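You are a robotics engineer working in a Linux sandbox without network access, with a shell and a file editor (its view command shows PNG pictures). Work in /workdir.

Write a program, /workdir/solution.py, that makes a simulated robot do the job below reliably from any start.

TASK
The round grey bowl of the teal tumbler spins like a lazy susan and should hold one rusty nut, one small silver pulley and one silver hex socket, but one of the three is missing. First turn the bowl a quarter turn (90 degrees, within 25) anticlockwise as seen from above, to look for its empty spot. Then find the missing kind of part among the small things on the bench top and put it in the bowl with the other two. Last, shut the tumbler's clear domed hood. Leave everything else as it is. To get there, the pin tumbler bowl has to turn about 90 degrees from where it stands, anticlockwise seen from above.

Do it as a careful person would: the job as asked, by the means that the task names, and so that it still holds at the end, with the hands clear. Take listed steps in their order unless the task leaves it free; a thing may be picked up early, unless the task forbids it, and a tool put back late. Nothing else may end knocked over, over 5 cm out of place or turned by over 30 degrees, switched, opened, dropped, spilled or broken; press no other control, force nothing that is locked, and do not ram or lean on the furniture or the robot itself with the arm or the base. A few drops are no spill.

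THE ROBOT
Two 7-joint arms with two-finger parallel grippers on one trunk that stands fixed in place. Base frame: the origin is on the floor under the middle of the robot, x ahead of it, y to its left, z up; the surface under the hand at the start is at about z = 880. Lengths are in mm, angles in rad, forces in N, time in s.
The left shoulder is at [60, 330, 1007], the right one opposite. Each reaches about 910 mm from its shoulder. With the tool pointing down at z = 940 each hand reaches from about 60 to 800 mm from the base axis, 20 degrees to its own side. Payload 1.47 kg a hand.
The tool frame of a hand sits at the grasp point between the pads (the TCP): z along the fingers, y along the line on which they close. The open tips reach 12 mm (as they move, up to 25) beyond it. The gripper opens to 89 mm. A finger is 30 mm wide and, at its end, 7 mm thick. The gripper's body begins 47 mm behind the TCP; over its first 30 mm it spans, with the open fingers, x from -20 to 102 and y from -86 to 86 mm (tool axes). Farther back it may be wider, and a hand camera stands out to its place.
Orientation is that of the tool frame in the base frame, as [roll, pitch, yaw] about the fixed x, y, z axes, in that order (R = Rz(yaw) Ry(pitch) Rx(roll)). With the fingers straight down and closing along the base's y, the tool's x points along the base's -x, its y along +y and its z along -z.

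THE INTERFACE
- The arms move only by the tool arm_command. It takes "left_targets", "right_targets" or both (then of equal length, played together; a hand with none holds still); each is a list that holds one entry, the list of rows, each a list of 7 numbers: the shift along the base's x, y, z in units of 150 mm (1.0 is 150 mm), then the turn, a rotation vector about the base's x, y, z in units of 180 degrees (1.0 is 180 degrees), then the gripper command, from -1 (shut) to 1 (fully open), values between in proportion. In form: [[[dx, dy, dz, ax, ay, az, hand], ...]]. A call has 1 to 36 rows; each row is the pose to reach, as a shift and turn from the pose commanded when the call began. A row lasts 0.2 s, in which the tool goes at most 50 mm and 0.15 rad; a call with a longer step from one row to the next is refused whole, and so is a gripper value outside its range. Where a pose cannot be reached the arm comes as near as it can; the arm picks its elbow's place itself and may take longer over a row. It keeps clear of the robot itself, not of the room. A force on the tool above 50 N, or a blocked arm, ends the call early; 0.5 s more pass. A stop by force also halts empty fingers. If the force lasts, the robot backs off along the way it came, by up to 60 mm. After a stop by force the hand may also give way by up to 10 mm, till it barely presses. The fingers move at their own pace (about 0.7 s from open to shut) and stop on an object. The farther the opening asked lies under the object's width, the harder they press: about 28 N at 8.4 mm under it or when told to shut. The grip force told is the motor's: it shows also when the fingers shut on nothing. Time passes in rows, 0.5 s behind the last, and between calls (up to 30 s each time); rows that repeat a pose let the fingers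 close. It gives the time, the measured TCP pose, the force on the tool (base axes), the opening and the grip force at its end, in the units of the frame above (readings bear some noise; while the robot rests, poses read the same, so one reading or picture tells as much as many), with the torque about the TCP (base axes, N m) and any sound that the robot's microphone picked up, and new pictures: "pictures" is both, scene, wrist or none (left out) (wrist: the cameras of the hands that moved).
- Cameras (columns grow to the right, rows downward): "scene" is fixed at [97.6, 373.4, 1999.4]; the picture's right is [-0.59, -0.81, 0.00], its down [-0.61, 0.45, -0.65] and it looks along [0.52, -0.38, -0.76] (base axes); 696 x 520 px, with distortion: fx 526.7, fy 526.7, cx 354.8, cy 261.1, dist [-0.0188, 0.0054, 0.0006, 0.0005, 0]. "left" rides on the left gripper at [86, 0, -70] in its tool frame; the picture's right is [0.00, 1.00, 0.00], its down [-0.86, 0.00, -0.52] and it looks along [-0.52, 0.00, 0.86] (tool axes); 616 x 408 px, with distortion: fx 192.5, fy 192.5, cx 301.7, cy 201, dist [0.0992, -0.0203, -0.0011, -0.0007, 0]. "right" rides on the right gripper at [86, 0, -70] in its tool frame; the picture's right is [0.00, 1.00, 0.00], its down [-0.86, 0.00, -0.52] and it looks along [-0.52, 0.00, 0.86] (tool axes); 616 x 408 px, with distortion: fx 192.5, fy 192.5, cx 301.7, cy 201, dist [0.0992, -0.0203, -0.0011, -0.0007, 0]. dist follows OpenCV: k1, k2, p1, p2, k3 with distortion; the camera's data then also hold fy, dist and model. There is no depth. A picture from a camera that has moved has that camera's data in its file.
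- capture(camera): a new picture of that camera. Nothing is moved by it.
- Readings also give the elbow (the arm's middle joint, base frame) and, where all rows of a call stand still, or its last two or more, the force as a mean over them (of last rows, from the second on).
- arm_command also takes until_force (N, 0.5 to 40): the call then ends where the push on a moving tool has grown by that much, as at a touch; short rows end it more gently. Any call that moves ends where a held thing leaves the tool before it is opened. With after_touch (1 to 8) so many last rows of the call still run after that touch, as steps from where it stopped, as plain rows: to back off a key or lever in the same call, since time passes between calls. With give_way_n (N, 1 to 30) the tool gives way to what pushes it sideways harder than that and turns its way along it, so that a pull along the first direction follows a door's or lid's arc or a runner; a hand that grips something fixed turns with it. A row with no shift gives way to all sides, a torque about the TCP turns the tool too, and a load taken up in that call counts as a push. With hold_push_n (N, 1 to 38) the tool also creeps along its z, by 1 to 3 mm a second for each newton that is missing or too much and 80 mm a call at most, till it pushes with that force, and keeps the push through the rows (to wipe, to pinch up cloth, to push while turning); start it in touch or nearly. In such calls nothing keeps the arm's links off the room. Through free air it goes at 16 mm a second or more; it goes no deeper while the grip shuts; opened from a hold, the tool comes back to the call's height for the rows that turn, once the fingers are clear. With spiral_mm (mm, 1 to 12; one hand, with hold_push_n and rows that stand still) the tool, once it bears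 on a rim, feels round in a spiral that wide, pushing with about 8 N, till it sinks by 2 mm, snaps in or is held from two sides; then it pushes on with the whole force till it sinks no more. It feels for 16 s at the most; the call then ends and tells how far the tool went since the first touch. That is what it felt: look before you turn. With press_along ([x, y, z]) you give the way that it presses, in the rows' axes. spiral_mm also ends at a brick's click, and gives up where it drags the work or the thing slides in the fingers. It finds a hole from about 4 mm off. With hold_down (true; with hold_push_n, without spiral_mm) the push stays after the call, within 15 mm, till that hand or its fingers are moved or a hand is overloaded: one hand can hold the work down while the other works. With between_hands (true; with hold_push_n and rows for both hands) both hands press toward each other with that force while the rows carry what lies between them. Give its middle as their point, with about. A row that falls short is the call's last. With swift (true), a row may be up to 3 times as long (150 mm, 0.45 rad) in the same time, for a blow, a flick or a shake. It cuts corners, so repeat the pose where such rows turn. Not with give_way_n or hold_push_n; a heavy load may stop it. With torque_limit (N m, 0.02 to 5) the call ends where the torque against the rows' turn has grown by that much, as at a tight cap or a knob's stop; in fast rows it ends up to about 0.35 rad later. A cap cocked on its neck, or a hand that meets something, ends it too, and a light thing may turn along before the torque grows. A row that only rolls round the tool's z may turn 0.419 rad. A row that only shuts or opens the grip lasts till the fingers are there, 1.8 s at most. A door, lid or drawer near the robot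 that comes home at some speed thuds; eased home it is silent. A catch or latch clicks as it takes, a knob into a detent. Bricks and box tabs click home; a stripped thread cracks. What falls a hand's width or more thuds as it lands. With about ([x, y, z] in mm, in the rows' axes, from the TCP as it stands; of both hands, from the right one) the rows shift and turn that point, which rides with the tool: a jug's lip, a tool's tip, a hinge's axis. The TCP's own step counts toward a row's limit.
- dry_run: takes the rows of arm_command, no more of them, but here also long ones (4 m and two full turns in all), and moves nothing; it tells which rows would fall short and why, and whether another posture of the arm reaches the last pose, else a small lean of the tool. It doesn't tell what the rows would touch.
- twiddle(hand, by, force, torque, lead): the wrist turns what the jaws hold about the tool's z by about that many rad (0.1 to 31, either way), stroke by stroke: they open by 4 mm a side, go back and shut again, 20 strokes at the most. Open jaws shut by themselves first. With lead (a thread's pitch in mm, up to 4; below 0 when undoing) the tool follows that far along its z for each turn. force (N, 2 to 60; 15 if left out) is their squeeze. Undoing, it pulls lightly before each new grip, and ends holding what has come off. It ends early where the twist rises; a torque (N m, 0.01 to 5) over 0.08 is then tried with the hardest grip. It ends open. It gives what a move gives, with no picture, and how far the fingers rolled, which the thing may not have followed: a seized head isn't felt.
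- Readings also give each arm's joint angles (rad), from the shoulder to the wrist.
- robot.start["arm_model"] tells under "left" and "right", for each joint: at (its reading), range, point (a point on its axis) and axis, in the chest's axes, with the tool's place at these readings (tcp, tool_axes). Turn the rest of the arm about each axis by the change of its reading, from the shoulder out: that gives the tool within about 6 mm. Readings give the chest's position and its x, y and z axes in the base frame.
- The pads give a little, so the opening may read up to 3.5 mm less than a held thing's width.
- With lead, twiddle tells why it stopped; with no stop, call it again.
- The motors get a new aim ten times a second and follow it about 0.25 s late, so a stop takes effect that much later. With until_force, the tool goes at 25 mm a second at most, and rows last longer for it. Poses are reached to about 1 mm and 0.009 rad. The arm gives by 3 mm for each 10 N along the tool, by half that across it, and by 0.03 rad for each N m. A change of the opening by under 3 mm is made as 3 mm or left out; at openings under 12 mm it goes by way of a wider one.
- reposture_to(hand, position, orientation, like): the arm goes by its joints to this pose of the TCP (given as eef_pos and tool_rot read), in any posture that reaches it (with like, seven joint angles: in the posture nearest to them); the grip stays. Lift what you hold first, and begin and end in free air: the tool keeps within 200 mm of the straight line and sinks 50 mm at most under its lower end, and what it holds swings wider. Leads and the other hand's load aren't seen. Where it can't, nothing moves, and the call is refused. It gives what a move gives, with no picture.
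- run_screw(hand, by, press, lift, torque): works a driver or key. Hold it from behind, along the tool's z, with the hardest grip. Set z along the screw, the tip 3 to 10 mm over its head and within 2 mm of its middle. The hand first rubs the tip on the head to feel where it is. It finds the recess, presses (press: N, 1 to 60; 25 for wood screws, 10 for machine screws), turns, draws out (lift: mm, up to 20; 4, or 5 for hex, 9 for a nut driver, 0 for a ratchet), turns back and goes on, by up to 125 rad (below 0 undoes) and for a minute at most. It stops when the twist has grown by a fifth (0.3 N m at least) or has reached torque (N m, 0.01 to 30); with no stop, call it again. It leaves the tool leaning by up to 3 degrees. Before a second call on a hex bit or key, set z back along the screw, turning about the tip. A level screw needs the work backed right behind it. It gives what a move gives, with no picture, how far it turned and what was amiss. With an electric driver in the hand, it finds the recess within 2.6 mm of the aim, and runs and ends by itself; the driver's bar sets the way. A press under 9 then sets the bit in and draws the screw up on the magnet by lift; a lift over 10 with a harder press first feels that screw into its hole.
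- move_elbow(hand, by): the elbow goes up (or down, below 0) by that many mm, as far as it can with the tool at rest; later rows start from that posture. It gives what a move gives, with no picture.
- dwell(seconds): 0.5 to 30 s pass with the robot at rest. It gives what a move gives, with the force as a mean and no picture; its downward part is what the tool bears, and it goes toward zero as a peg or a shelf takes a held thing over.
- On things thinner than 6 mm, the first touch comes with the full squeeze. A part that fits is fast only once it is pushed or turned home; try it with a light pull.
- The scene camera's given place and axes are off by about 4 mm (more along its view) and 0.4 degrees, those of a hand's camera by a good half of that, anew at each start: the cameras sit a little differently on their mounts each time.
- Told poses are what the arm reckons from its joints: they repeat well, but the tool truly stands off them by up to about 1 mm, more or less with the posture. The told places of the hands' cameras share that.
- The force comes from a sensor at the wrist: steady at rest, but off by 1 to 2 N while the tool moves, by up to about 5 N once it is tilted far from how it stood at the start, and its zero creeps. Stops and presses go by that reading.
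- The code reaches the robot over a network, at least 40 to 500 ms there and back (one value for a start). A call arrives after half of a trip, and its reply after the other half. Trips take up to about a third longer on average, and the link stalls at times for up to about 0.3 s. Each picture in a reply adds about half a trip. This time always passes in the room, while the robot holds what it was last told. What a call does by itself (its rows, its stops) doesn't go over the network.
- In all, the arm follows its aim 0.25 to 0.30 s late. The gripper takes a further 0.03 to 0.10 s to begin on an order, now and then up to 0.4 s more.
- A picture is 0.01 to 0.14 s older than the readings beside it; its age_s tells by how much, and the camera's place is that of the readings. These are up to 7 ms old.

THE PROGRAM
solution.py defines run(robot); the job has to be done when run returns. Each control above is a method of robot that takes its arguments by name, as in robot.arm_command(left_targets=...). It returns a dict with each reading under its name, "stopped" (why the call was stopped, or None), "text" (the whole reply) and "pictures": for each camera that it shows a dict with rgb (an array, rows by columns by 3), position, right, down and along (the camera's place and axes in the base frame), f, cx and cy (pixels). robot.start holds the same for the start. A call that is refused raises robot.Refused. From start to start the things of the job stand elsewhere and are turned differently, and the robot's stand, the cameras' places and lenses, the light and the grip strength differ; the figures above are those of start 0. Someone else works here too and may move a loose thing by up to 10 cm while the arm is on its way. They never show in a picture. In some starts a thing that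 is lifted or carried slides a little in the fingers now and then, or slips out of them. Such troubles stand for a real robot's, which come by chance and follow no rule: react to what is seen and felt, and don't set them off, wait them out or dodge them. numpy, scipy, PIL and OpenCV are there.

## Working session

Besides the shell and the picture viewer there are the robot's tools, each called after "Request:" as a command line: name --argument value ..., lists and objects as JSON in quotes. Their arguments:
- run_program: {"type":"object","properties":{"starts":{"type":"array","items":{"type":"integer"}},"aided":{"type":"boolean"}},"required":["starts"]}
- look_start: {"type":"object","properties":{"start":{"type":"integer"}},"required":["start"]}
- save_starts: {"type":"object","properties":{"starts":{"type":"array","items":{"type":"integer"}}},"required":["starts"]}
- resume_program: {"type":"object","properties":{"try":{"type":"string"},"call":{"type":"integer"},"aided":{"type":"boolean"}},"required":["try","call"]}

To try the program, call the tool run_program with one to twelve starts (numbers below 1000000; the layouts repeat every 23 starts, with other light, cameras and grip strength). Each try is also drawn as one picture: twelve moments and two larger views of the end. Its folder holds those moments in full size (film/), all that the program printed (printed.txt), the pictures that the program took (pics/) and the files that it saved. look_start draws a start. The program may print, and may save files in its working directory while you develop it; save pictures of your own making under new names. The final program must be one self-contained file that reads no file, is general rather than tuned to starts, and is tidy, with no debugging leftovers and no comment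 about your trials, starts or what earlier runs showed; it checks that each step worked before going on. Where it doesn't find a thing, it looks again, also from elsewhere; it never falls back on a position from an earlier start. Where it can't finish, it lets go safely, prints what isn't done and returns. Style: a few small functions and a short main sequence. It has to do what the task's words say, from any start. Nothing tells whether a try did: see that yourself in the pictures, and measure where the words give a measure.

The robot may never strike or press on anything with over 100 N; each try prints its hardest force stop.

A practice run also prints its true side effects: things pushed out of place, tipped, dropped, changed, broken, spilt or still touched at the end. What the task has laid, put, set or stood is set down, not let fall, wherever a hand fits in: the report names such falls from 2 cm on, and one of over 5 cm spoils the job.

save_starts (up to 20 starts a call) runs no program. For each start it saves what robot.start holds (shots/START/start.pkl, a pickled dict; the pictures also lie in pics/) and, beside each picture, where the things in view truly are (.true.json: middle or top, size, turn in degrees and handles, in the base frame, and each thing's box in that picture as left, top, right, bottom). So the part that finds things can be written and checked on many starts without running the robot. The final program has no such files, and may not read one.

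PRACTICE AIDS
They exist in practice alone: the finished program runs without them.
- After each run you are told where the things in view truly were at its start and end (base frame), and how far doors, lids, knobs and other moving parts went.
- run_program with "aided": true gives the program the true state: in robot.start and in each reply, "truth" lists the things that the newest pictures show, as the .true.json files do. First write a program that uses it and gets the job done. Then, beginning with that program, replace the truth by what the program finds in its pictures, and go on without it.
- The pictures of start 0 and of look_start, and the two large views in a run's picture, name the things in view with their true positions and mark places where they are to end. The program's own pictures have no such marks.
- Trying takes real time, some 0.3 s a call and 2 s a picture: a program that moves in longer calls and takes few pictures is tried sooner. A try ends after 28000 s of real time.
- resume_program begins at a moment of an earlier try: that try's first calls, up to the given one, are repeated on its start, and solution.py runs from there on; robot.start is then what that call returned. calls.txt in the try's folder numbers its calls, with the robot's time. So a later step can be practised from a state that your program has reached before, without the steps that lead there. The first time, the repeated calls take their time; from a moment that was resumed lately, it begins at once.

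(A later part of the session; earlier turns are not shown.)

```bash
cd /workdir; mkdir -p dev; cat > dev/common.py <<'EOF'
import pickle, json, glob, numpy as np, cv2
from PIL import Image, ImageDraw
def load(s):
    return pickle.load(open(f'/workdir/shots/{s}/start.pkl','rb'))
def truth(s):
    return {t['name']:t for t in json.load(open(f'/workdir/shots/{s}/pics/000_scene.true.json'))['things']}
EOF
python - <<'EOF'
import sys; sys.path.insert(0,'dev')
from common import *
for s in range(23):
    d=load(s); T=truth(s)
    print('---',s, 'L',d['left_eef_pos'],'R',d['right_eef_pos'],'chest',d['chest position'], 'scene',d['pictures']['scene']['position'], d['pictures']['scene']['along'],d['pictures']['scene']['f'],d['pictures']['left']['f'])
    for n,t in T.items():
        if 'dial' in n or 'button' in n or 'cradle' in n: continue
        print('   ',n,{k:v for k,v in t.items() if k not in('name','box','moves','shut_open','tilt')})
EOF
```

```text
--- 0 L [327.0, 330.0, 1229.3] R [327.0, -330.5, 1229.5] chest [0.0, 0.0, 1006.9] scene [  97.6  373.4 1999.4] [ 0.5226 -0.3831 -0.7617] 526.7 192.5
    pin tumbler bowl {'centre': [614.0, 130.0, 988.0], 'axis': [0.0, 0.0, 1.0], 'pivot': [614.0, 130.0, 970.0], 'now': -0.0}
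    sixteen millimeter hex socket {'centre': [581.0, -27.0, 897.0], 'size': [25.0, 25.0, 34.0], 'yaw': -98.0, 'foot_top_z': [880.0, 914.0]}
    pin tumbler bowl floor {'top': [614.0, 130.0, 976.0], 'size': [80.0, 80.0], 'yaw': -90.0}
    pin tumbler hood {'centre': [716.0, 130.0, 1227.0], 'handles': [[685.0, 130.0, 1350.0]], 'axis': [0.0, 1.0, 0.0], 'pivot': [720.0, 130.0, 1101.0], 'now': 110.0}
    paint shaker lid {'centre': [609.0, -250.0, 1124.0], 'handles': [[488.0, -250.0, 1125.0]], 'axis': [0.0, 1.0, 0.0], 'pivot': [730.0, -250.0, 1127.0], 'now': -0.0}
    settled yellow quart paint can {'centre': [375.0, -450.0, 941.0], 'size': [108.0, 108.0, 122.0], 'yaw': -90.0, 'foot_top_z': [880.0, 1002.0]}
    powder coat oven door {'centre': [485.0, 570.0, 1068.0], 'handles': [[454.0, 570.0, 1138.0]], 'axis': [0.0, -1.0, 0.0], 'pivot': [482.0, 570.0, 968.0], 'now': -0.0}
    lead screw coupler {'centre': [508.0, 300.0, 892.0], 'size': [19.0, 19.0, 25.0], 'yaw': 90.0, 'foot_top_z': [880.0, 905.0]}
    belt pulley {'centre': [584.0, 130.0, 984.0], 'size': [18.0, 17.0, 16.0], 'yaw': 90.0, 'foot_top_z': [976.0, 992.0]}
    paint shaker {'centre': [620.0, -250.0, 1000.0], 'size': [260.0, 240.0, 240.0], 'yaw': -90.0, 'foot_top_z': [880.0, 1120.0]}
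--- 1 L [326.7, 329.6, 1229.8] R [326.7, -330.0, 1229.9] chest [0.2, -0.0, 1007.0] scene [ 585.3 -720.9 1858.7] [-0.1191  0.813  -0.57  ] 513.4 192.5
    pin tumbler bowl {'centre': [614.0, 130.0, 988.0], 'axis': [0.0, 0.0, 1.0], 'pivot': [614.0, 130.0, 970.0], 'now': -0.0}
    sixteen millimeter hex socket {'centre': [317.0, -24.0, 897.0], 'size': [25.0, 25.0, 34.0], 'yaw': -134.0, 'foot_top_z': [880.0, 914.0]}
    pin tumbler bowl floor {'top': [614.0, 130.0, 976.0], 'size': [80.0, 80.0], 'yaw': -90.0}
    pin tumbler hood {'centre': [716.0, 130.0, 1227.0], 'handles': [[685.0, 130.0, 1350.0]], 'axis': [0.0, 1.0, 0.0], 'pivot': [720.0, 130.0, 1101.0], 'now': 110.0}
    paint shaker lid {'centre': [609.0, -250.0, 1124.0], 'handles': [[488.0, -250.0, 1125.0]], 'axis': [0.0, 1.0, 0.0], 'pivot': [730.0, -250.0, 1127.0], 'now': -0.0}
    settled yellow quart paint can {'centre': [375.0, -450.0, 941.0], 'size': [108.0, 108.0, 122.0], 'yaw': -90.0, 'foot_top_z': [880.0, 1002.0]}
    powder coat oven door {'centre': [485.0, 570.0, 1068.0], 'handles': [[454.0, 570.0, 1138.0]], 'axis': [0.0, -1.0, 0.0], 'pivot': [482.0, 570.0, 968.0], 'now': -0.0}
    lead screw coupler {'centre': [508.0, 300.0, 892.0], 'size': [19.0, 19.0, 25.0], 'yaw': 90.0, 'foot_top_z': [880.0, 905.0]}
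    belt pulley {'centre': [584.0, 130.0, 984.0], 'size': [18.0, 17.0, 16.0], 'yaw': 90.0, 'foot_top_z': [976.0, 992.0]}
    paint shaker {'centre': [620.0, -250.0, 1000.0], 'size': [260.0, 240.0, 240.0], 'yaw': -90.0, 'foot_top_z': [880.0, 1120.0]}
--- 2 L [327.1, 330.1, 1229.7] R [326.8, -330.0, 1229.0] chest [-0.0, -0.1, 1006.9] scene [ 291.6  503.5 2035.2] [ 0.2811 -0.5622 -0.7778] 685.2 192.5
    pin tumbler bowl {'centre': [664.0, 130.0, 988.0], 'axis': [0.0, 0.0, 1.0], 'pivot': [664.0, 130.0, 970.0], 'now': -0.0}
    sixteen millimeter hex socket {'centre': [431.0, -46.0, 897.0], 'size': [25.0, 25.0, 34.0], 'yaw': 10.0, 'foot_top_z': [880.0, 914.0]}
    pin tumbler bowl floor {'top': [664.0, 130.0, 976.0], 'size': [80.0, 80.0], 'yaw': -90.0}
    pin tumbler hood {'centre': [766.0, 130.0, 1227.0], 'handles': [[735.0, 130.0, 1350.0]], 'axis': [0.0, 1.0, 0.0], 'pivot': [770.0, 130.0, 1101.0], 'now': 110.0}
    settled yellow quart paint can {'centre': [425.0, -450.0, 941.0], 'size': [108.0, 108.0, 122.0], 'yaw': -90.0, 'foot_top_z': [880.0, 1002.0]}
    powder coat oven door {'centre': [535.0, 570.0, 1068.0], 'handles': [[504.0, 570.0, 1138.0]], 'axis': [0.0, -1.0, 0.0], 'pivot': [532.0, 570.0, 968.0], 'now': -0.0}
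    paint shaker lid {'centre': [659.0, -250.0, 1124.0], 'handles': [[538.0, -250.0, 1125.0]], 'axis': [0.0, 1.0, 0.0], 'pivot': [780.0, -250.0, 1127.0], 'now': -0.0}
    lead screw coupler {'centre': [558.0, 300.0, 892.0], 'size': [19.0, 19.0, 25.0], 'yaw': 90.0, 'foot_top_z': [880.0, 905.0]}
    belt pulley {'centre': [634.0, 130.0, 984.0], 'size': [18.0, 17.0, 16.0], 'yaw': 90.0, 'foot_top_z': [976.0, 992.0]}
--- 3 L [327.1, 330.3, 1229.8] R [326.7, -329.8, 1229.1] chest [-0.1, 0.0, 1007.2] scene [  75.  -595.2 1886.7] [ 0.3809  0.6995 -0.6047] 465.4 192.5
    pin tumbler bowl {'centre': [614.0, 130.0, 988.0], 'axis': [0.0, 0.0, 1.0], 'pivot': [614.0, 130.0, 970.0], 'now': -0.0}
    sixteen millimeter hex socket {'centre': [397.0, -139.0, 897.0], 'size': [25.0, 25.0, 34.0], 'yaw': -30.0, 'foot_top_z': [880.0, 914.0]}
    pin tumbler bowl floor {'top': [614.0, 130.0, 976.0], 'size': [80.0, 80.0], 'yaw': -90.0}
    pin tumbler hood {'centre': [716.0, 130.0, 1227.0], 'handles': [[685.0, 130.0, 1350.0]], 'axis': [0.0, 1.0, 0.0], 'pivot': [720.0, 130.0, 1101.0], 'now': 110.0}
    paint shaker lid {'centre': [609.0, -250.0, 1124.0], 'handles': [[488.0, -250.0, 1125.0]], 'axis': [0.0, 1.0, 0.0], 'pivot': [730.0, -250.0, 1127.0], 'now': -0.0}
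    settled yellow quart paint can {'centre': [375.0, -450.0, 941.0], 'size': [108.0, 108.0, 122.0], 'yaw': -90.0, 'foot_top_z': [880.0, 1002.0]}
    powder coat oven door {'centre': [485.0, 570.0, 1068.0], 'handles': [[454.0, 570.0, 1138.0]], 'axis': [0.0, -1.0, 0.0], 'pivot': [482.0, 570.0, 968.0], 'now': -0.0}
    lead screw coupler {'centre': [508.0, 300.0, 892.0], 'size': [19.0, 19.0, 25.0], 'yaw': 90.0, 'foot_top_z': [880.0, 905.0]}
    belt pulley {'centre': [584.0, 130.0, 984.0], 'size': [18.0, 17.0, 16.0], 'yaw': 90.0, 'foot_top_z': [976.0, 992.0]}
    paint shaker {'centre': [620.0, -250.0, 1000.0], 'size': [260.0, 240.0, 240.0], 'yaw': -90.0, 'foot_top_z': [880.0, 1120.0]}
--- 4 L [327.2, 329.8, 1229.8] R [326.8, -330.6, 1228.9] chest [0.0, 0.0, 1006.9] scene [  90.5 -461.5 2039.8] [ 0.3548  0.5565 -0.7513] 456.9 192.5
    pin tumbler bowl {'centre': [614.0, 130.0, 988.0], 'axis': [0.0, 0.0, 1.0], 'pivot': [614.0, 130.0, 970.0], 'now': -0.0}
    sixteen millimeter hex socket {'centre': [328.0, -90.0, 897.0], 'size': [25.0, 25.0, 34.0], 'yaw': -138.0, 'foot_top_z': [880.0, 914.0]}
    pin tumbler bowl floor {'top': [614.0, 130.0, 976.0], 'size': [80.0, 80.0], 'yaw': -90.0}
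    pin tumbler hood {'centre': [716.0, 130.0, 1227.0], 'handles': [[685.0, 130.0, 1350.0]], 'axis': [0.0, 1.0, 0.0], 'pivot': [720.0, 130.0, 1101.0], 'now': 110.0}
    paint shaker lid {'centre': [609.0, -250.0, 1124.0], 'handles': [[488.0, -250.0, 1125.0]], 'axis': [0.0, 1.0, 0.0], 'pivot': [730.0, -250.0, 1127.0], 'now': -0.0}
    settled yellow quart paint can {'centre': [375.0, -450.0, 941.0], 'size': [108.0, 108.0, 122.0], 'yaw': -90.0, 'foot_top_z': [880.0, 1002.0]}
    powder coat oven door {'centre': [485.0, 570.0, 1068.0], 'handles': [[454.0, 570.0, 1138.0]], 'axis': [0.0, -1.0, 0.0], 'pivot': [482.0, 570.0, 968.0], 'now': -0.0}
    lead screw coupler {'centre': [508.0, 300.0, 892.0], 'size': [19.0, 19.0, 25.0], 'yaw': 90.0, 'foot_top_z': [880.0, 905.0]}
    belt pulley {'centre': [584.0, 130.0, 984.0], 'size': [18.0, 17.0, 16.0], 'yaw': 90.0, 'foot_top_z': [976.0, 992.0]}
    paint shaker {'centre': [620.0, -250.0, 1000.0], 'size': [260.0, 240.0, 240.0], 'yaw': -90.0, 'foot_top_z': [880.0, 1120.0]}
--- 5 L [327.0, 330.4, 1229.5] R [326.7, -329.5, 1229.3] chest [0.2, 0.1, 1007.0] scene [ 116.9  459.6 1944.4] [ 0.4825 -0.5455 -0.6853] 551.3 192.5
    pin tumbler bowl {'centre': [614.0, 80.0, 988.0], 'axis': [0.0, 0.0, 1.0], 'pivot': [614.0, 80.0, 970.0], 'now': -0.0}
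    sixteen millimeter hex socket {'centre': [610.0, -86.0, 897.0], 'size': [25.0, 25.0, 34.0], 'yaw': -57.0, 'foot_top_z': [880.0, 914.0]}
    pin tumbler bowl floor {'top': [614.0, 80.0, 976.0], 'size': [80.0, 80.0], 'yaw': -90.0}
    pin tumbler hood {'centre': [716.0, 80.0, 1227.0], 'handles': [[685.0, 80.0, 1350.0]], 'axis': [0.0, 1.0, 0.0], 'pivot': [720.0, 80.0, 1101.0], 'now': 110.0}
    powder coat oven door {'centre': [485.0, 520.0, 1068.0], 'handles': [[454.0, 520.0, 1138.0]], 'axis': [0.0, -1.0, 0.0], 'pivot': [482.0, 520.0, 968.0], 'now': -0.0}
    paint shaker lid {'centre': [609.0, -300.0, 1124.0], 'handles': [[488.0, -300.0, 1125.0]], 'axis': [0.0, 1.0, 0.0], 'pivot': [730.0, -300.0, 1127.0], 'now': -0.0}
    settled yellow quart paint can {'centre': [375.0, -500.0, 941.0], 'size': [108.0, 108.0, 122.0], 'yaw': -90.0, 'foot_top_z': [880.0, 1002.0]}
    lead screw coupler {'centre': [508.0, 250.0, 892.0], 'size': [19.0, 19.0, 25.0], 'yaw': 90.0, 'foot_top_z': [880.0, 905.0]}
    paint shaker {'centre': [620.0, -300.0, 1000.0], 'size': [260.0, 240.0, 240.0], 'yaw': -90.0, 'foot_top_z': [880.0, 1120.0]}
    belt pulley {'centre': [584.0, 80.0, 984.0], 'size': [18.0, 17.0, 16.0], 'yaw': 90.0, 'foot_top_z': [976.0, 992.0]}
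--- 6 L [327.0, 330.2, 1229.7] R [327.0, -330.4, 1229.3] chest [-0.0, -0.1, 1007.1] scene [ 102.   600.6 1885.4] [ 0.468  -0.6746 -0.5709] 597.0 192.5
    pin tumbler bowl {'centre': [714.0, 130.0, 988.0], 'axis': [0.0, 0.0, 1.0], 'pivot': [714.0, 130.0, 970.0], 'now': -0.0}
    sixteen millimeter hex socket {'centre': [431.0, -140.0, 897.0], 'size': [25.0, 25.0, 34.0], 'yaw': 7.0, 'foot_top_z': [880.0, 914.0]}
    pin tumbler bowl floor {'top': [714.0, 130.0, 976.0], 'size': [80.0, 80.0], 'yaw': -90.0}
    pin tumbler hood {'centre': [816.0, 130.0, 1227.0], 'handles': [[785.0, 130.0, 1350.0]], 'axis': [0.0, 1.0, 0.0], 'pivot': [820.0, 130.0, 1101.0], 'now': 110.0}
    settled yellow quart paint can {'centre': [475.0, -450.0, 941.0], 'size': [108.0, 108.0, 122.0], 'yaw': -90.0, 'foot_top_z': [880.0, 1002.0]}
    powder coat oven door {'centre': [585.0, 570.0, 1068.0], 'handles': [[554.0, 570.0, 1138.0]], 'axis': [0.0, -1.0, 0.0], 'pivot': [582.0, 570.0, 968.0], 'now': -0.0}
    paint shaker lid {'centre': [709.0, -250.0, 1124.0], 'handles': [[588.0, -250.0, 1125.0]], 'axis': [0.0, 1.0, 0.0], 'pivot': [830.0, -250.0, 1127.0], 'now': -0.0}
    lead screw coupler {'centre': [608.0, 300.0, 892.0], 'size': [19.0, 19.0, 25.0], 'yaw': 90.0, 'foot_top_z': [880.0, 905.0]}
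--- 7 L [326.9, 330.5, 1229.8] R [327.2, -329.8, 1229.5] chest [-0.1, -0.0, 1007.0] scene [ 437.8  732.5 1796.6] [ 0.1755 -0.8354 -0.5208] 538.2 192.5
    pin tumbler bowl {'centre': [714.0, 80.0, 988.0], 'axis': [0.0, 0.0, 1.0], 'pivot': [714.0, 80.0, 970.0], 'now': -0.0}
    sixteen millimeter hex socket {'centre': [529.0, -11.0, 897.0], 'size': [25.0, 25.0, 34.0], 'yaw': 152.0, 'foot_top_z': [880.0, 914.0]}
    pin tumbler bowl floor {'top': [714.0, 80.0, 976.0], 'size': [80.0, 80.0], 'yaw': -90.0}
    pin tumbler hood {'centre': [816.0, 80.0, 1227.0], 'handles': [[785.0, 80.0, 1350.0]], 'axis': [0.0, 1.0, 0.0], 'pivot': [820.0, 80.0, 1101.0], 'now': 110.0}
    powder coat oven door {'centre': [585.0, 520.0, 1068.0], 'handles': [[554.0, 520.0, 1138.0]], 'axis': [0.0, -1.0, 0.0], 'pivot': [582.0, 520.0, 968.0], 'now': -0.0}
    settled yellow quart paint can {'centre': [475.0, -500.0, 941.0], 'size': [108.0, 108.0, 122.0], 'yaw': -90.0, 'foot_top_z': [880.0, 1002.0]}
    paint shaker lid {'centre': [709.0, -300.0, 1124.0], 'handles': [[588.0, -300.0, 1125.0]], 'axis': [0.0, 1.0, 0.0], 'pivot': [830.0, -300.0, 1127.0], 'now': -0.0}
    lead screw coupler {'centre': [608.0, 250.0, 892.0], 'size': [19.0, 19.0, 25.0], 'yaw': 90.0, 'foot_top_z': [880.0, 905.0]}
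--- 8 L [326.6, 330.1, 1229.7] R [327.0, -330.0, 1229.4] chest [0.1, -0.1, 1007.0] scene [ -76.8 -472.6 1904.6] [ 0.5215  0.5255 -0.6723] 388.3 192.5
    pin tumbler bowl {'centre': [664.0, 30.0, 988.0], 'axis': [0.0, 0.0, 1.0], 'pivot': [664.0, 30.0, 970.0], 'now': -0.0}
    sixteen millimeter hex socket {'centre': [371.0, -300.0, 897.0], 'size': [25.0, 25.0, 34.0], 'yaw': 143.0, 'foot_top_z': [880.0, 914.0]}
    pin tumbler bowl floor {'top': [664.0, 30.0, 976.0], 'size': [80.0, 80.0], 'yaw': -90.0}
    pin tumbler hood {'centre': [766.0, 30.0, 1227.0], 'handles': [[735.0, 30.0, 1350.0]], 'axis': [0.0, 1.0, 0.0], 'pivot': [770.0, 30.0, 1101.0], 'now': 110.0}
    powder coat oven door {'centre': [535.0, 470.0, 1068.0], 'handles': [[504.0, 470.0, 1138.0]], 'axis': [0.0, -1.0, 0.0], 'pivot': [532.0, 470.0, 968.0], 'now': -0.0}
    paint shaker lid {'centre': [659.0, -350.0, 1124.0], 'handles': [[538.0, -350.0, 1125.0]], 'axis': [0.0, 1.0, 0.0], 'pivot': [780.0, -350.0, 1127.0], 'now': -0.0}
    settled yellow quart paint can {'centre': [425.0, -550.0, 941.0], 'size': [108.0, 108.0, 122.0], 'yaw': -90.0, 'foot_top_z': [880.0, 1002.0]}
    lead screw coupler {'centre': [558.0, 200.0, 892.0], 'size': [19.0, 19.0, 25.0], 'yaw': 90.0, 'foot_top_z': [880.0, 905.0]}
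    paint shaker {'centre': [670.0, -350.0, 1000.0], 'size': [260.0, 240.0, 240.0], 'yaw': -90.0, 'foot_top_z': [880.0, 1120.0]}
--- 9 L [326.5, 330.7, 1229.8] R [326.9, -330.2, 1229.4] chest [0.2, 0.1, 1007.0] scene [  72.5  797.8 2175.5] [ 0.3346 -0.6012 -0.7257] 685.2 192.5
    pin tumbler bowl {'centre': [664.0, 180.0, 988.0], 'axis': [0.0, 0.0, 1.0], 'pivot': [664.0, 180.0, 970.0], 'now': -0.0}
    sixteen millimeter hex socket {'centre': [496.0, -188.0, 897.0], 'size': [25.0, 25.0, 34.0], 'yaw': -122.0, 'foot_top_z': [880.0, 914.0]}
    pin tumbler bowl floor {'top': [664.0, 180.0, 976.0], 'size': [80.0, 80.0], 'yaw': -90.0}
    pin tumbler hood {'centre': [766.0, 180.0, 1227.0], 'handles': [[735.0, 180.0, 1350.0]], 'axis': [0.0, 1.0, 0.0], 'pivot': [770.0, 180.0, 1101.0], 'now': 110.0}
    settled yellow quart paint can {'centre': [425.0, -400.0, 941.0], 'size': [108.0, 108.0, 122.0], 'yaw': -90.0, 'foot_top_z': [880.0, 1002.0]}
    paint shaker lid {'centre': [659.0, -200.0, 1124.0], 'handles': [[538.0, -200.0, 1125.0]], 'axis': [0.0, 1.0, 0.0], 'pivot': [780.0, -200.0, 1127.0], 'now': -0.0}
    powder coat oven door {'centre': [535.0, 620.0, 1068.0], 'handles': [[504.0, 620.0, 1138.0]], 'axis': [0.0, -1.0, 0.0], 'pivot': [532.0, 620.0, 968.0], 'now': -0.0}
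    lead screw coupler {'centre': [558.0, 350.0, 892.0], 'size': [19.0, 19.0, 25.0], 'yaw': 90.0, 'foot_top_z': [880.0, 905.0]}
    belt pulley {'centre': [634.0, 180.0, 984.0], 'size': [18.0, 17.0, 16.0], 'yaw': 90.0, 'foot_top_z': [976.0, 992.0]}
--- 10 L [327.0, 330.3, 1229.3] R [327.0, -329.9, 1229.5] chest [0.0, -0.1, 1007.1] scene [ 285.6  531.  2040.9] [ 0.2101 -0.5806 -0.7866] 685.2 192.5
    pin tumbler bowl {'centre': [614.0, 130.0, 988.0], 'axis': [0.0, 0.0, 1.0], 'pivot': [614.0, 130.0, 970.0], 'now': -0.0}
    sixteen millimeter hex socket {'centre': [346.0, -118.0, 897.0], 'size': [25.0, 25.0, 34.0], 'yaw': 94.0, 'foot_top_z': [880.0, 914.0]}
    pin tumbler bowl floor {'top': [614.0, 130.0, 976.0], 'size': [80.0, 80.0], 'yaw': -90.0}
    pin tumbler hood {'centre': [716.0, 130.0, 1227.0], 'handles': [[685.0, 130.0, 1350.0]], 'axis': [0.0, 1.0, 0.0], 'pivot': [720.0, 130.0, 1101.0], 'now': 110.0}
< truncated lines 109-131 >
....0], 'now': -0.0}
    lead screw coupler {'centre': [558.0, 250.0, 892.0], 'size': [19.0, 19.0, 25.0], 'yaw': 90.0, 'foot_top_z': [880.0, 905.0]}
    paint shaker {'centre': [670.0, -300.0, 1000.0], 'size': [260.0, 240.0, 240.0], 'yaw': -90.0, 'foot_top_z': [880.0, 1120.0]}
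--- 13 L [326.4, 330.5, 1229.7] R [327.3, -329.5, 1229.1] chest [0.1, -0.1, 1007.0] scene [ -71.6 -612.  1815.6] [ 0.507   0.6777 -0.5325] 460.0 192.5
    pin tumbler bowl {'centre': [614.0, 130.0, 988.0], 'axis': [0.0, 0.0, 1.0], 'pivot': [614.0, 130.0, 970.0], 'now': -0.0}
    sixteen millimeter hex socket {'centre': [332.0, -119.0, 897.0], 'size': [25.0, 25.0, 34.0], 'yaw': -90.0, 'foot_top_z': [880.0, 914.0]}
    pin tumbler bowl floor {'top': [614.0, 130.0, 976.0], 'size': [80.0, 80.0], 'yaw': -90.0}
    pin tumbler hood {'centre': [716.0, 130.0, 1227.0], 'handles': [[685.0, 130.0, 1350.0]], 'axis': [0.0, 1.0, 0.0], 'pivot': [720.0, 130.0, 1101.0], 'now': 110.0}
    paint shaker lid {'centre': [609.0, -250.0, 1124.0], 'handles': [[488.0, -250.0, 1125.0]], 'axis': [0.0, 1.0, 0.0], 'pivot': [730.0, -250.0, 1127.0], 'now': -0.0}
    settled yellow quart paint can {'centre': [375.0, -450.0, 941.0], 'size': [108.0, 108.0, 122.0], 'yaw': -90.0, 'foot_top_z': [880.0, 1002.0]}
    powder coat oven door {'centre': [485.0, 570.0, 1068.0], 'handles': [[454.0, 570.0, 1138.0]], 'axis': [0.0, -1.0, 0.0], 'pivot': [482.0, 570.0, 968.0], 'now': -0.0}
    lead screw coupler {'centre': [508.0, 300.0, 892.0], 'size': [19.0, 19.0, 25.0], 'yaw': 90.0, 'foot_top_z': [880.0, 905.0]}
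    paint shaker {'centre': [620.0, -250.0, 1000.0], 'size': [260.0, 240.0, 240.0], 'yaw': -90.0, 'foot_top_z': [880.0, 1120.0]}
--- 14 L [326.7, 330.2, 1229.1] R [326.7, -330.6, 1229.5] chest [0.3, 0.1, 1006.8] scene [ 298.7  506.7 2035.7] [ 0.2718 -0.5644 -0.7794] 685.2 192.5
    pin tumbler bowl {'centre': [664.0, 130.0, 988.0], 'axis': [0.0, 0.0, 1.0], 'pivot': [664.0, 130.0, 970.0], 'now': -0.0}
    sixteen millimeter hex socket {'centre': [429.0, -47.0, 897.0], 'size': [25.0, 25.0, 34.0], 'yaw': 163.0, 'foot_top_z': [880.0, 914.0]}
    pin tumbler bowl floor {'top': [664.0, 130.0, 976.0], 'size': [80.0, 80.0], 'yaw': -90.0}
    pin tumbler hood {'centre': [766.0, 130.0, 1227.0], 'handles': [[735.0, 130.0, 1350.0]], 'axis': [0.0, 1.0, 0.0], 'pivot': [770.0, 130.0, 1101.0], 'now': 110.0}
    settled yellow quart paint can {'centre': [425.0, -450.0, 941.0], 'size': [108.0, 108.0, 122.0], 'yaw': -90.0, 'foot_top_z': [880.0, 1002.0]}
    powder coat oven door {'centre': [535.0, 570.0, 1068.0], 'handles': [[504.0, 570.0, 1138.0]], 'axis': [0.0, -1.0, 0.0], 'pivot': [532.0, 570.0, 968.0], 'now': -0.0}
    paint shaker lid {'centre': [659.0, -250.0, 1124.0], 'handles': [[538.0, -250.0, 1125.0]], 'axis': [0.0, 1.0, 0.0], 'pivot': [780.0, -250.0, 1127.0], 'now': -0.0}
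    lead screw coupler {'centre': [558.0, 300.0, 892.0], 'size': [19.0, 19.0, 25.0], 'yaw': 90.0, 'foot_top_z': [880.0, 905.0]}
    belt pulley {'centre': [634.0, 130.0, 984.0], 'size': [18.0, 17.0, 16.0], 'yaw': 90.0, 'foot_top_z': [976.0, 992.0]}
--- 15 L [327.0, 329.9, 1229.8] R [327.2, -329.8, 1229.4] chest [0.1, -0.0, 1007.0] scene [ 281.3  581.2 1933.8] [ 0.2806 -0.6639 -0.6932] 607.7 192.5
    pin tumbler bowl {'centre': [614.0, 130.0, 988.0], 'axis': [0.0, 0.0, 1.0], 'pivot': [614.0, 130.0, 970.0], 'now': -0.0}
    sixteen millimeter hex socket {'centre': [540.0, -59.0, 897.0], 'size': [25.0, 25.0, 34.0], 'yaw': 105.0, 'foot_top_z': [880.0, 914.0]}
    pin tumbler bowl floor {'top': [614.0, 130.0, 976.0], 'size': [80.0, 80.0], 'yaw': -90.0}
    pin tumbler hood {'centre': [716.0, 130.0, 1227.0], 'handles': [[685.0, 130.0, 1350.0]], 'axis': [0.0, 1.0, 0.0], 'pivot': [720.0, 130.0, 1101.0], 'now': 110.0}
    paint shaker lid {'centre': [609.0, -250.0, 1124.0], 'handles': [[488.0, -250.0, 1125.0]], 'axis': [0.0, 1.0, 0.0], 'pivot': [730.0, -250.0, 1127.0], 'now': -0.0}
    settled yellow quart paint can {'centre': [375.0, -450.0, 941.0], 'size': [108.0, 108.0, 122.0], 'yaw': -90.0, 'foot_top_z': [880.0, 1002.0]}
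    powder coat oven door {'centre': [485.0, 570.0, 1068.0], 'handles': [[454.0, 570.0, 1138.0]], 'axis': [0.0, -1.0, 0.0], 'pivot': [482.0, 570.0, 968.0], 'now': -0.0}
    lead screw coupler {'centre': [508.0, 300.0, 892.0], 'size': [19.0, 19.0, 25.0], 'yaw': 90.0, 'foot_top_z': [880.0, 905.0]}
    belt pulley {'centre': [584.0, 130.0, 984.0], 'size': [18.0, 17.0, 16.0], 'yaw': 90.0, 'foot_top_z': [976.0, 992.0]}
    paint shaker {'centre': [620.0, -250.0, 1000.0], 'size': [260.0, 240.0, 240.0], 'yaw': -90.0, 'foot_top_z': [880.0, 1120.0]}
--- 16 L [327.3, 330.7, 1229.8] R [327.1, -330.1, 1229.4] chest [-0.2, -0.0, 1006.9] scene [ 379.2  739.2 1779.2] [ 0.14   -0.8445 -0.5169] 531.4 192.5
    pin tumbler bowl {'centre': [614.0, 130.0, 988.0], 'axis': [0.0, 0.0, 1.0], 'pivot': [614.0, 130.0, 970.0], 'now': -0.0}
    sixteen millimeter hex socket {'centre': [503.0, -53.0, 897.0], 'size': [25.0, 25.0, 34.0], 'yaw': 52.0, 'foot_top_z': [880.0, 914.0]}
    pin tumbler bowl floor {'top': [614.0, 130.0, 976.0], 'size': [80.0, 80.0], 'yaw': -90.0}
    pin tumbler hood {'centre': [716.0, 130.0, 1227.0], 'handles': [[685.0, 130.0, 1350.0]], 'axis': [0.0, 1.0, 0.0], 'pivot': [720.0, 130.0, 1101.0], 'now': 110.0}
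    paint shaker lid {'centre': [609.0, -250.0, 1124.0], 'handles': [[488.0, -250.0, 1125.0]], 'axis': [0.0, 1.0, 0.0], 'pivot': [730.0, -250.0, 1127.0], 'now': -0.0}
    settled yellow quart paint can {'centre': [375.0, -450.0, 941.0], 'size': [108.0, 108.0, 122.0], 'yaw': -90.0, 'foot_top_z': [880.0, 1002.0]}
    powder coat oven door {'centre': [485.0, 570.0, 1068.0], 'handles': [[454.0, 570.0, 1138.0]], 'axis': [0.0, -1.0, 0.0], 'pivot': [482.0, 570.0, 968.0], 'now': -0.0}
    lead screw coupler {'centre': [508.0, 300.0, 892.0], 'size': [19.0, 19.0, 25.0], 'yaw': 90.0, 'foot_top_z': [880.0, 905.0]}
    belt pulley {'centre': [584.0, 130.0, 984.0], 'size': [18.0, 17.0, 16.0], 'yaw': 90.0, 'foot_top_z': [976.0, 992.0]}
    paint shaker {'centre': [620.0, -250.0, 1000.0], 'size': [260.0, 240.0, 240.0], 'yaw': -90.0, 'foot_top_z': [880.0, 1120.0]}
--- 17 L [326.9, 330.5, 1229.8] R [326.6, -329.3, 1229.4] chest [-0.0, -0.2, 1007.1] scene [-105.7  441.4 1839.1] [ 0.641  -0.5188 -0.5657] 502.4 192.5
    pin tumbler bowl {'centre': [614.0, 130.0, 988.0], 'axis': [0.0, 0.0, 1.0], 'pivot': [614.0, 130.0, 970.0], 'now': -0.0}
    sixteen millimeter hex socket {'centre': [450.0, -170.0, 897.0], 'size': [25.0, 25.0, 34.0], 'yaw': -93.0, 'foot_top_z': [880.0, 914.0]}
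    pin tumbler bowl floor {'top': [614.0, 130.0, 976.0], 'size': [80.0, 80.0], 'yaw': -90.0}
    pin tumbler hood {'centre': [716.0, 130.0, 1227.0], 'handles': [[685.0, 130.0, 1350.0]], 'axis': [0.0, 1.0, 0.0], 'pivot': [720.0, 130.0, 1101.0], 'now': 110.0}
    paint shaker lid {'centre': [609.0, -250.0, 1124.0], 'handles': [[488.0, -250.0, 1125.0]], 'axis': [0.0, 1.0, 0.0], 'pivot': [730.0, -250.0, 1127.0], 'now': -0.0}
    settled yellow quart paint can {'centre': [375.0, -450.0, 941.0], 'size': [108.0, 108.0, 122.0], 'yaw': -90.0, 'foot_top_z': [880.0, 1002.0]}
    powder coat oven door {'centre': [485.0, 570.0, 1068.0], 'handles': [[454.0, 570.0, 1138.0]], 'axis': [0.0, -1.0, 0.0], 'pivot': [482.0, 570.0, 968.0], 'now': -0.0}
    lead screw coupler {'centre': [508.0, 300.0, 892.0], 'size': [19.0, 19.0, 25.0], 'yaw': 90.0, 'foot_top_z': [880.0, 905.0]}
    belt pulley {'centre': [584.0, 130.0, 984.0], 'size': [18.0, 17.0, 16.0], 'yaw': 90.0, 'foot_top_z': [976.0, 992.0]}
    paint shaker {'centre': [620.0, -250.0, 1000.0], 'size': [260.0, 240.0, 240.0], 'yaw': -90.0, 'foot_top_z': [880.0, 1120.0]}
--- 18 L [327.2, 330.4, 1229.5] R [326.9, -329.6, 1229.6] chest [-0.0, 0.1, 1006.9] scene [ 139.9  421.5 1990.2] [ 0.4763 -0.5064 -0.7188] 574.8 192.5
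    pin tumbler bowl {'centre': [664.0, 80.0, 988.0], 'axis': [0.0, 0.0, 1.0], 'pivot': [664.0, 80.0, 970.0], 'now': -0.0}
    sixteen millimeter hex socket {'centre': [484.0, -27.0, 897.0], 'size': [25.0, 25.0, 34.0], 'yaw': 145.0, 'foot_top_z': [880.0, 914.0]}
    pin tumbler bowl floor {'top': [664.0, 80.0, 976.0], 'size': [80.0, 80.0], 'yaw': -90.0}
    pin tumbler hood {'centre': [766.0, 80.0, 1227.0], 'handles': [[735.0, 80.0, 1350.0]], 'axis': [0.0, 1.0, 0.0], 'pivot': [770.0, 80.0, 1101.0], 'now': 110.0}
    powder coat oven door {'centre': [535.0, 520.0, 1068.0], 'handles': [[504.0, 520.0, 1138.0]], 'axis': [0.0, -1.0, 0.0], 'pivot': [532.0, 520.0, 968.0], 'now': -0.0}
    settled yellow quart paint can {'centre': [425.0, -500.0, 941.0], 'size': [108.0, 108.0, 122.0], 'yaw': -90.0, 'foot_top_z': [880.0, 1002.0]}
    paint shaker lid {'centre': [659.0, -300.0, 1124.0], 'handles': [[538.0, -300.0, 1125.0]], 'axis': [0.0, 1.0, 0.0], 'pivot': [780.0, -300.0, 1127.0], 'now': -0.0}
    lead screw coupler {'centre': [558.0, 250.0, 892.0], 'size': [19.0, 19.0, 25.0], 'yaw': 90.0, 'foot_top_z': [880.0, 905.0]}
    paint shaker {'centre': [670.0, -300.0, 1000.0], 'size': [260.0, 240.0, 240.0], 'yaw': -90.0, 'foot_top_z': [880.0, 1120.0]}
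--- 19 L [327.0, 330.8, 1229.2] R [327.2, -329.3, 1229.8] chest [-0.1, 0.1, 1006.8] scene [  495.8 -1051.6  2021.1] [-0.0877  0.8076 -0.5831] 606.3 192.5
    pin tumbler bowl {'centre': [614.0, 130.0, 988.0], 'axis': [0.0, 0.0, 1.0], 'pivot': [614.0, 130.0, 970.0], 'now': -0.0}
    sixteen millimeter hex socket {'centre': [334.0, -239.0, 897.0], 'size': [25.0, 25.0, 34.0], 'yaw': -69.0, 'foot_top_z': [880.0, 914.0]}
    pin tumbler bowl floor {'top': [614.0, 130.0, 976.0], 'size': [80.0, 80.0], 'yaw': -90.0}
    pin tumbler hood {'centre': [716.0, 130.0, 1227.0], 'handles': [[685.0, 130.0, 1350.0]], 'axis': [0.0, 1.0, 0.0], 'pivot': [720.0, 130.0, 1101.0], 'now': 110.0}
    paint shaker lid {'centre': [609.0, -250.0, 1124.0], 'handles': [[488.0, -250.0, 1125.0]], 'axis': [0.0, 1.0, 0.0], 'pivot': [730.0, -250.0, 1127.0], 'now': -0.0}
    settled yellow quart paint can {'centre': [375.0, -450.0, 941.0], 'size': [108.0, 108.0, 122.0], 'yaw': -90.0, 'foot_top_z': [880.0, 1002.0]}
    powder coat oven door {'centre': [485.0, 570.0, 1068.0], 'handles': [[454.0, 570.0, 1138.0]], 'axis': [0.0, -1.0, 0.0], 'pivot': [482.0, 570.0, 968.0], 'now': -0.0}
    lead screw coupler {'centre': [508.0, 300.0, 892.0], 'size': [19.0, 19.0, 25.0], 'yaw': 90.0, 'foot_top_z': [880.0, 905.0]}
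    belt pulley {'centre': [584.0, 130.0, 984.0], 'size': [18.0, 17.0, 16.0], 'yaw': 90.0, 'foot_top_z': [976.0, 992.0]}
    paint shaker {'centre': [620.0, -250.0, 1000.0], 'size': [260.0, 240.0, 240.0], 'yaw': -90.0, 'foot_top_z': [880.0, 1120.0]}
--- 20 L [327.1, 330.9, 1229.5] R [326.9, -329.8, 1229.4] chest [0.1, -0.1, 1007.1] scene [ 366.5  632.1 1884.8] [ 0.274  -0.7443 -0.6091] 591.6 192.5
    pin tumbler bowl {'centre': [714.0, 80.0, 988.0], 'axis': [0.0, 0.0, 1.0], 'pivot': [714.0, 80.0, 970.0], 'now': -0.0}
    sixteen millimeter hex socket {'centre': [792.0, -105.0, 897.0], 'size': [25.0, 25.0, 34.0], 'yaw': -153.0, 'foot_top_z': [880.0, 914.0]}
    pin tumbler bowl floor {'top': [714.0, 80.0, 976.0], 'size': [80.0, 80.0], 'yaw': -90.0}
    pin tumbler hood {'centre': [816.0, 80.0, 1227.0], 'handles': [[785.0, 80.0, 1350.0]], 'axis': [0.0, 1.0, 0.0], 'pivot': [820.0, 80.0, 1101.0], 'now': 110.0}
    powder coat oven door {'centre': [585.0, 520.0, 1068.0], 'handles': [[554.0, 520.0, 1138.0]], 'axis': [0.0, -1.0, 0.0], 'pivot': [582.0, 520.0, 968.0], 'now': -0.0}
    settled yellow quart paint can {'centre': [475.0, -500.0, 941.0], 'size': [108.0, 108.0, 122.0], 'yaw': -90.0, 'foot_top_z': [880.0, 1002.0]}
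    paint shaker lid {'centre': [709.0, -300.0, 1124.0], 'handles': [[588.0, -300.0, 1125.0]], 'axis': [0.0, 1.0, 0.0], 'pivot': [830.0, -300.0, 1127.0], 'now': -0.0}
    lead screw coupler {'centre': [608.0, 250.0, 892.0], 'size': [19.0, 19.0, 25.0], 'yaw': 90.0, 'foot_top_z': [880.0, 905.0]}
--- 21 L [327.1, 330.5, 1229.4] R [326.5, -329.8, 1229.0] chest [0.0, 0.0, 1006.9] scene [  783.4 -1021.2  1955.5] [-0.2859  0.7981 -0.5304] 647.7 192.5
    pin tumbler bowl {'centre': [614.0, 130.0, 988.0], 'axis': [0.0, 0.0, 1.0], 'pivot': [614.0, 130.0, 970.0], 'now': -0.0}
    sixteen millimeter hex socket {'centre': [387.0, -187.0, 897.0], 'size': [25.0, 25.0, 34.0], 'yaw': -101.0, 'foot_top_z': [880.0, 914.0]}
    pin tumbler bowl floor {'top': [614.0, 130.0, 976.0], 'size': [80.0, 80.0], 'yaw': -90.0}
    pin tumbler hood {'centre': [716.0, 130.0, 1227.0], 'handles': [[685.0, 130.0, 1350.0]], 'axis': [0.0, 1.0, 0.0], 'pivot': [720.0, 130.0, 1101.0], 'now': 110.0}
    paint shaker lid {'centre': [609.0, -250.0, 1124.0], 'handles': [[488.0, -250.0, 1125.0]], 'axis': [0.0, 1.0, 0.0], 'pivot': [730.0, -250.0, 1127.0], 'now': -0.0}
    settled yellow quart paint can {'centre': [375.0, -450.0, 941.0], 'size': [108.0, 108.0, 122.0], 'yaw': -90.0, 'foot_top_z': [880.0, 1002.0]}
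    powder coat oven door {'centre': [485.0, 570.0, 1068.0], 'handles': [[454.0, 570.0, 1138.0]], 'axis': [0.0, -1.0, 0.0], 'pivot': [482.0, 570.0, 968.0], 'now': -0.0}
    lead screw coupler {'centre': [508.0, 300.0, 892.0], 'size': [19.0, 19.0, 25.0], 'yaw': 90.0, 'foot_top_z': [880.0, 905.0]}
    belt pulley {'centre': [584.0, 130.0, 984.0], 'size': [18.0, 17.0, 16.0], 'yaw': 90.0, 'foot_top_z': [976.0, 992.0]}
    paint shaker {'centre': [620.0, -250.0, 1000.0], 'size': [260.0, 240.0, 240.0], 'yaw': -90.0, 'foot_top_z': [880.0, 1120.0]}
--- 22 L [327.0, 330.3, 1229.5] R [327.3, -330.3, 1229.4] chest [-0.2, -0.1, 1006.9] scene [ 178.  -521.6 1894.4] [ 0.3939  0.65   -0.6499] 466.8 192.5
    pin tumbler bowl {'centre': [664.0, 30.0, 988.0], 'axis': [0.0, 0.0, 1.0], 'pivot': [664.0, 30.0, 970.0], 'now': -0.0}
    sixteen millimeter hex socket {'centre': [573.0, -179.0, 897.0], 'size': [25.0, 25.0, 34.0], 'yaw': -177.0, 'foot_top_z': [880.0, 914.0]}
    pin tumbler bowl floor {'top': [664.0, 30.0, 976.0], 'size': [80.0, 80.0], 'yaw': -90.0}
    pin tumbler hood {'centre': [766.0, 30.0, 1227.0], 'handles': [[735.0, 30.0, 1350.0]], 'axis': [0.0, 1.0, 0.0], 'pivot': [770.0, 30.0, 1101.0], 'now': 110.0}
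    powder coat oven door {'centre': [535.0, 470.0, 1068.0], 'handles': [[504.0, 470.0, 1138.0]], 'axis': [0.0, -1.0, 0.0], 'pivot': [532.0, 470.0, 968.0], 'now': -0.0}
    paint shaker lid {'centre': [659.0, -350.0, 1124.0], 'handles': [[538.0, -350.0, 1125.0]], 'axis': [0.0, 1.0, 0.0], 'pivot': [780.0, -350.0, 1127.0], 'now': -0.0}
    settled yellow quart paint can {'centre': [425.0, -550.0, 941.0], 'size': [108.0, 108.0, 122.0], 'yaw': -90.0, 'foot_top_z': [880.0, 1002.0]}
    lead screw coupler {'centre': [558.0, 200.0, 892.0], 'size': [19.0, 19.0, 25.0], 'yaw': 90.0, 'foot_top_z': [880.0, 905.0]}
    paint shaker {'centre': [670.0, -350.0, 1000.0], 'size': [260.0, 240.0, 240.0], 'yaw': -90.0, 'foot_top_z': [880.0, 1120.0]}
```

```bash
cd /workdir; python - <<'EOF'
import sys; sys.path.insert(0,'dev')
from common import *
for s in range(23):
    T=truth(s); d=load(s)
    b=np.array(T['pin tumbler bowl']['centre']); k=np.array(T['sixteen millimeter hex socket']['centre'])
    print(s,b[:2],k[:2],(k-b)[:2],T['sixteen millimeter hex socket']['tilt'], 'box' in T['sixteen millimeter hex socket'])
for j in range(4):
    ims=[load(s)['pictures']['scene']['rgb'] for s in range(6*j,min(23,6*j+6))]
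    while len(ims)<6: ims.append(np.zeros_like(ims[0]))
    Image.fromarray(np.vstack([np.hstack(ims[:3]),np.hstack(ims[3:])])).save(f'dev/scene{j}.png')
EOF
```

```text
0 [614. 130.] [581. -27.] [ -33. -157.] 0 True
1 [614. 130.] [317. -24.] [-297. -154.] 0 True
2 [664. 130.] [431. -46.] [-233. -176.] 0 True
3 [614. 130.] [ 397. -139.] [-217. -269.] 0 True
4 [614. 130.] [328. -90.] [-286. -220.] 0 True
5 [614.  80.] [610. -86.] [  -4. -166.] 0 True
6 [714. 130.] [ 431. -140.] [-283. -270.] 0 True
7 [714.  80.] [529. -11.] [-185.  -91.] 0 True
8 [664.  30.] [ 371. -300.] [-293. -330.] 0 True
9 [664. 180.] [ 496. -188.] [-168. -368.] 0 True
10 [614. 130.] [ 346. -118.] [-268. -248.] 0 True
11 [714. 130.] [508.  77.] [-206.  -53.] 0 True
12 [664.  80.] [ 554. -119.] [-110. -199.] 0 True
13 [614. 130.] [ 332. -119.] [-282. -249.] 0 True
14 [664. 130.] [429. -47.] [-235. -177.] 0 True
15 [614. 130.] [540. -59.] [ -74. -189.] 0 True
16 [614. 130.] [503. -53.] [-111. -183.] 0 True
17 [614. 130.] [ 450. -170.] [-164. -300.] 0 True
18 [664.  80.] [484. -27.] [-180. -107.] 0 True
19 [614. 130.] [ 334. -239.] [-280. -369.] 0 True
20 [714.  80.] [ 792. -105.] [  78. -185.] 0 True
21 [614. 130.] [ 387. -187.] [-227. -317.] 0 True
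22 [664.  30.] [ 573. -179.] [ -91. -209.] 0 True
```

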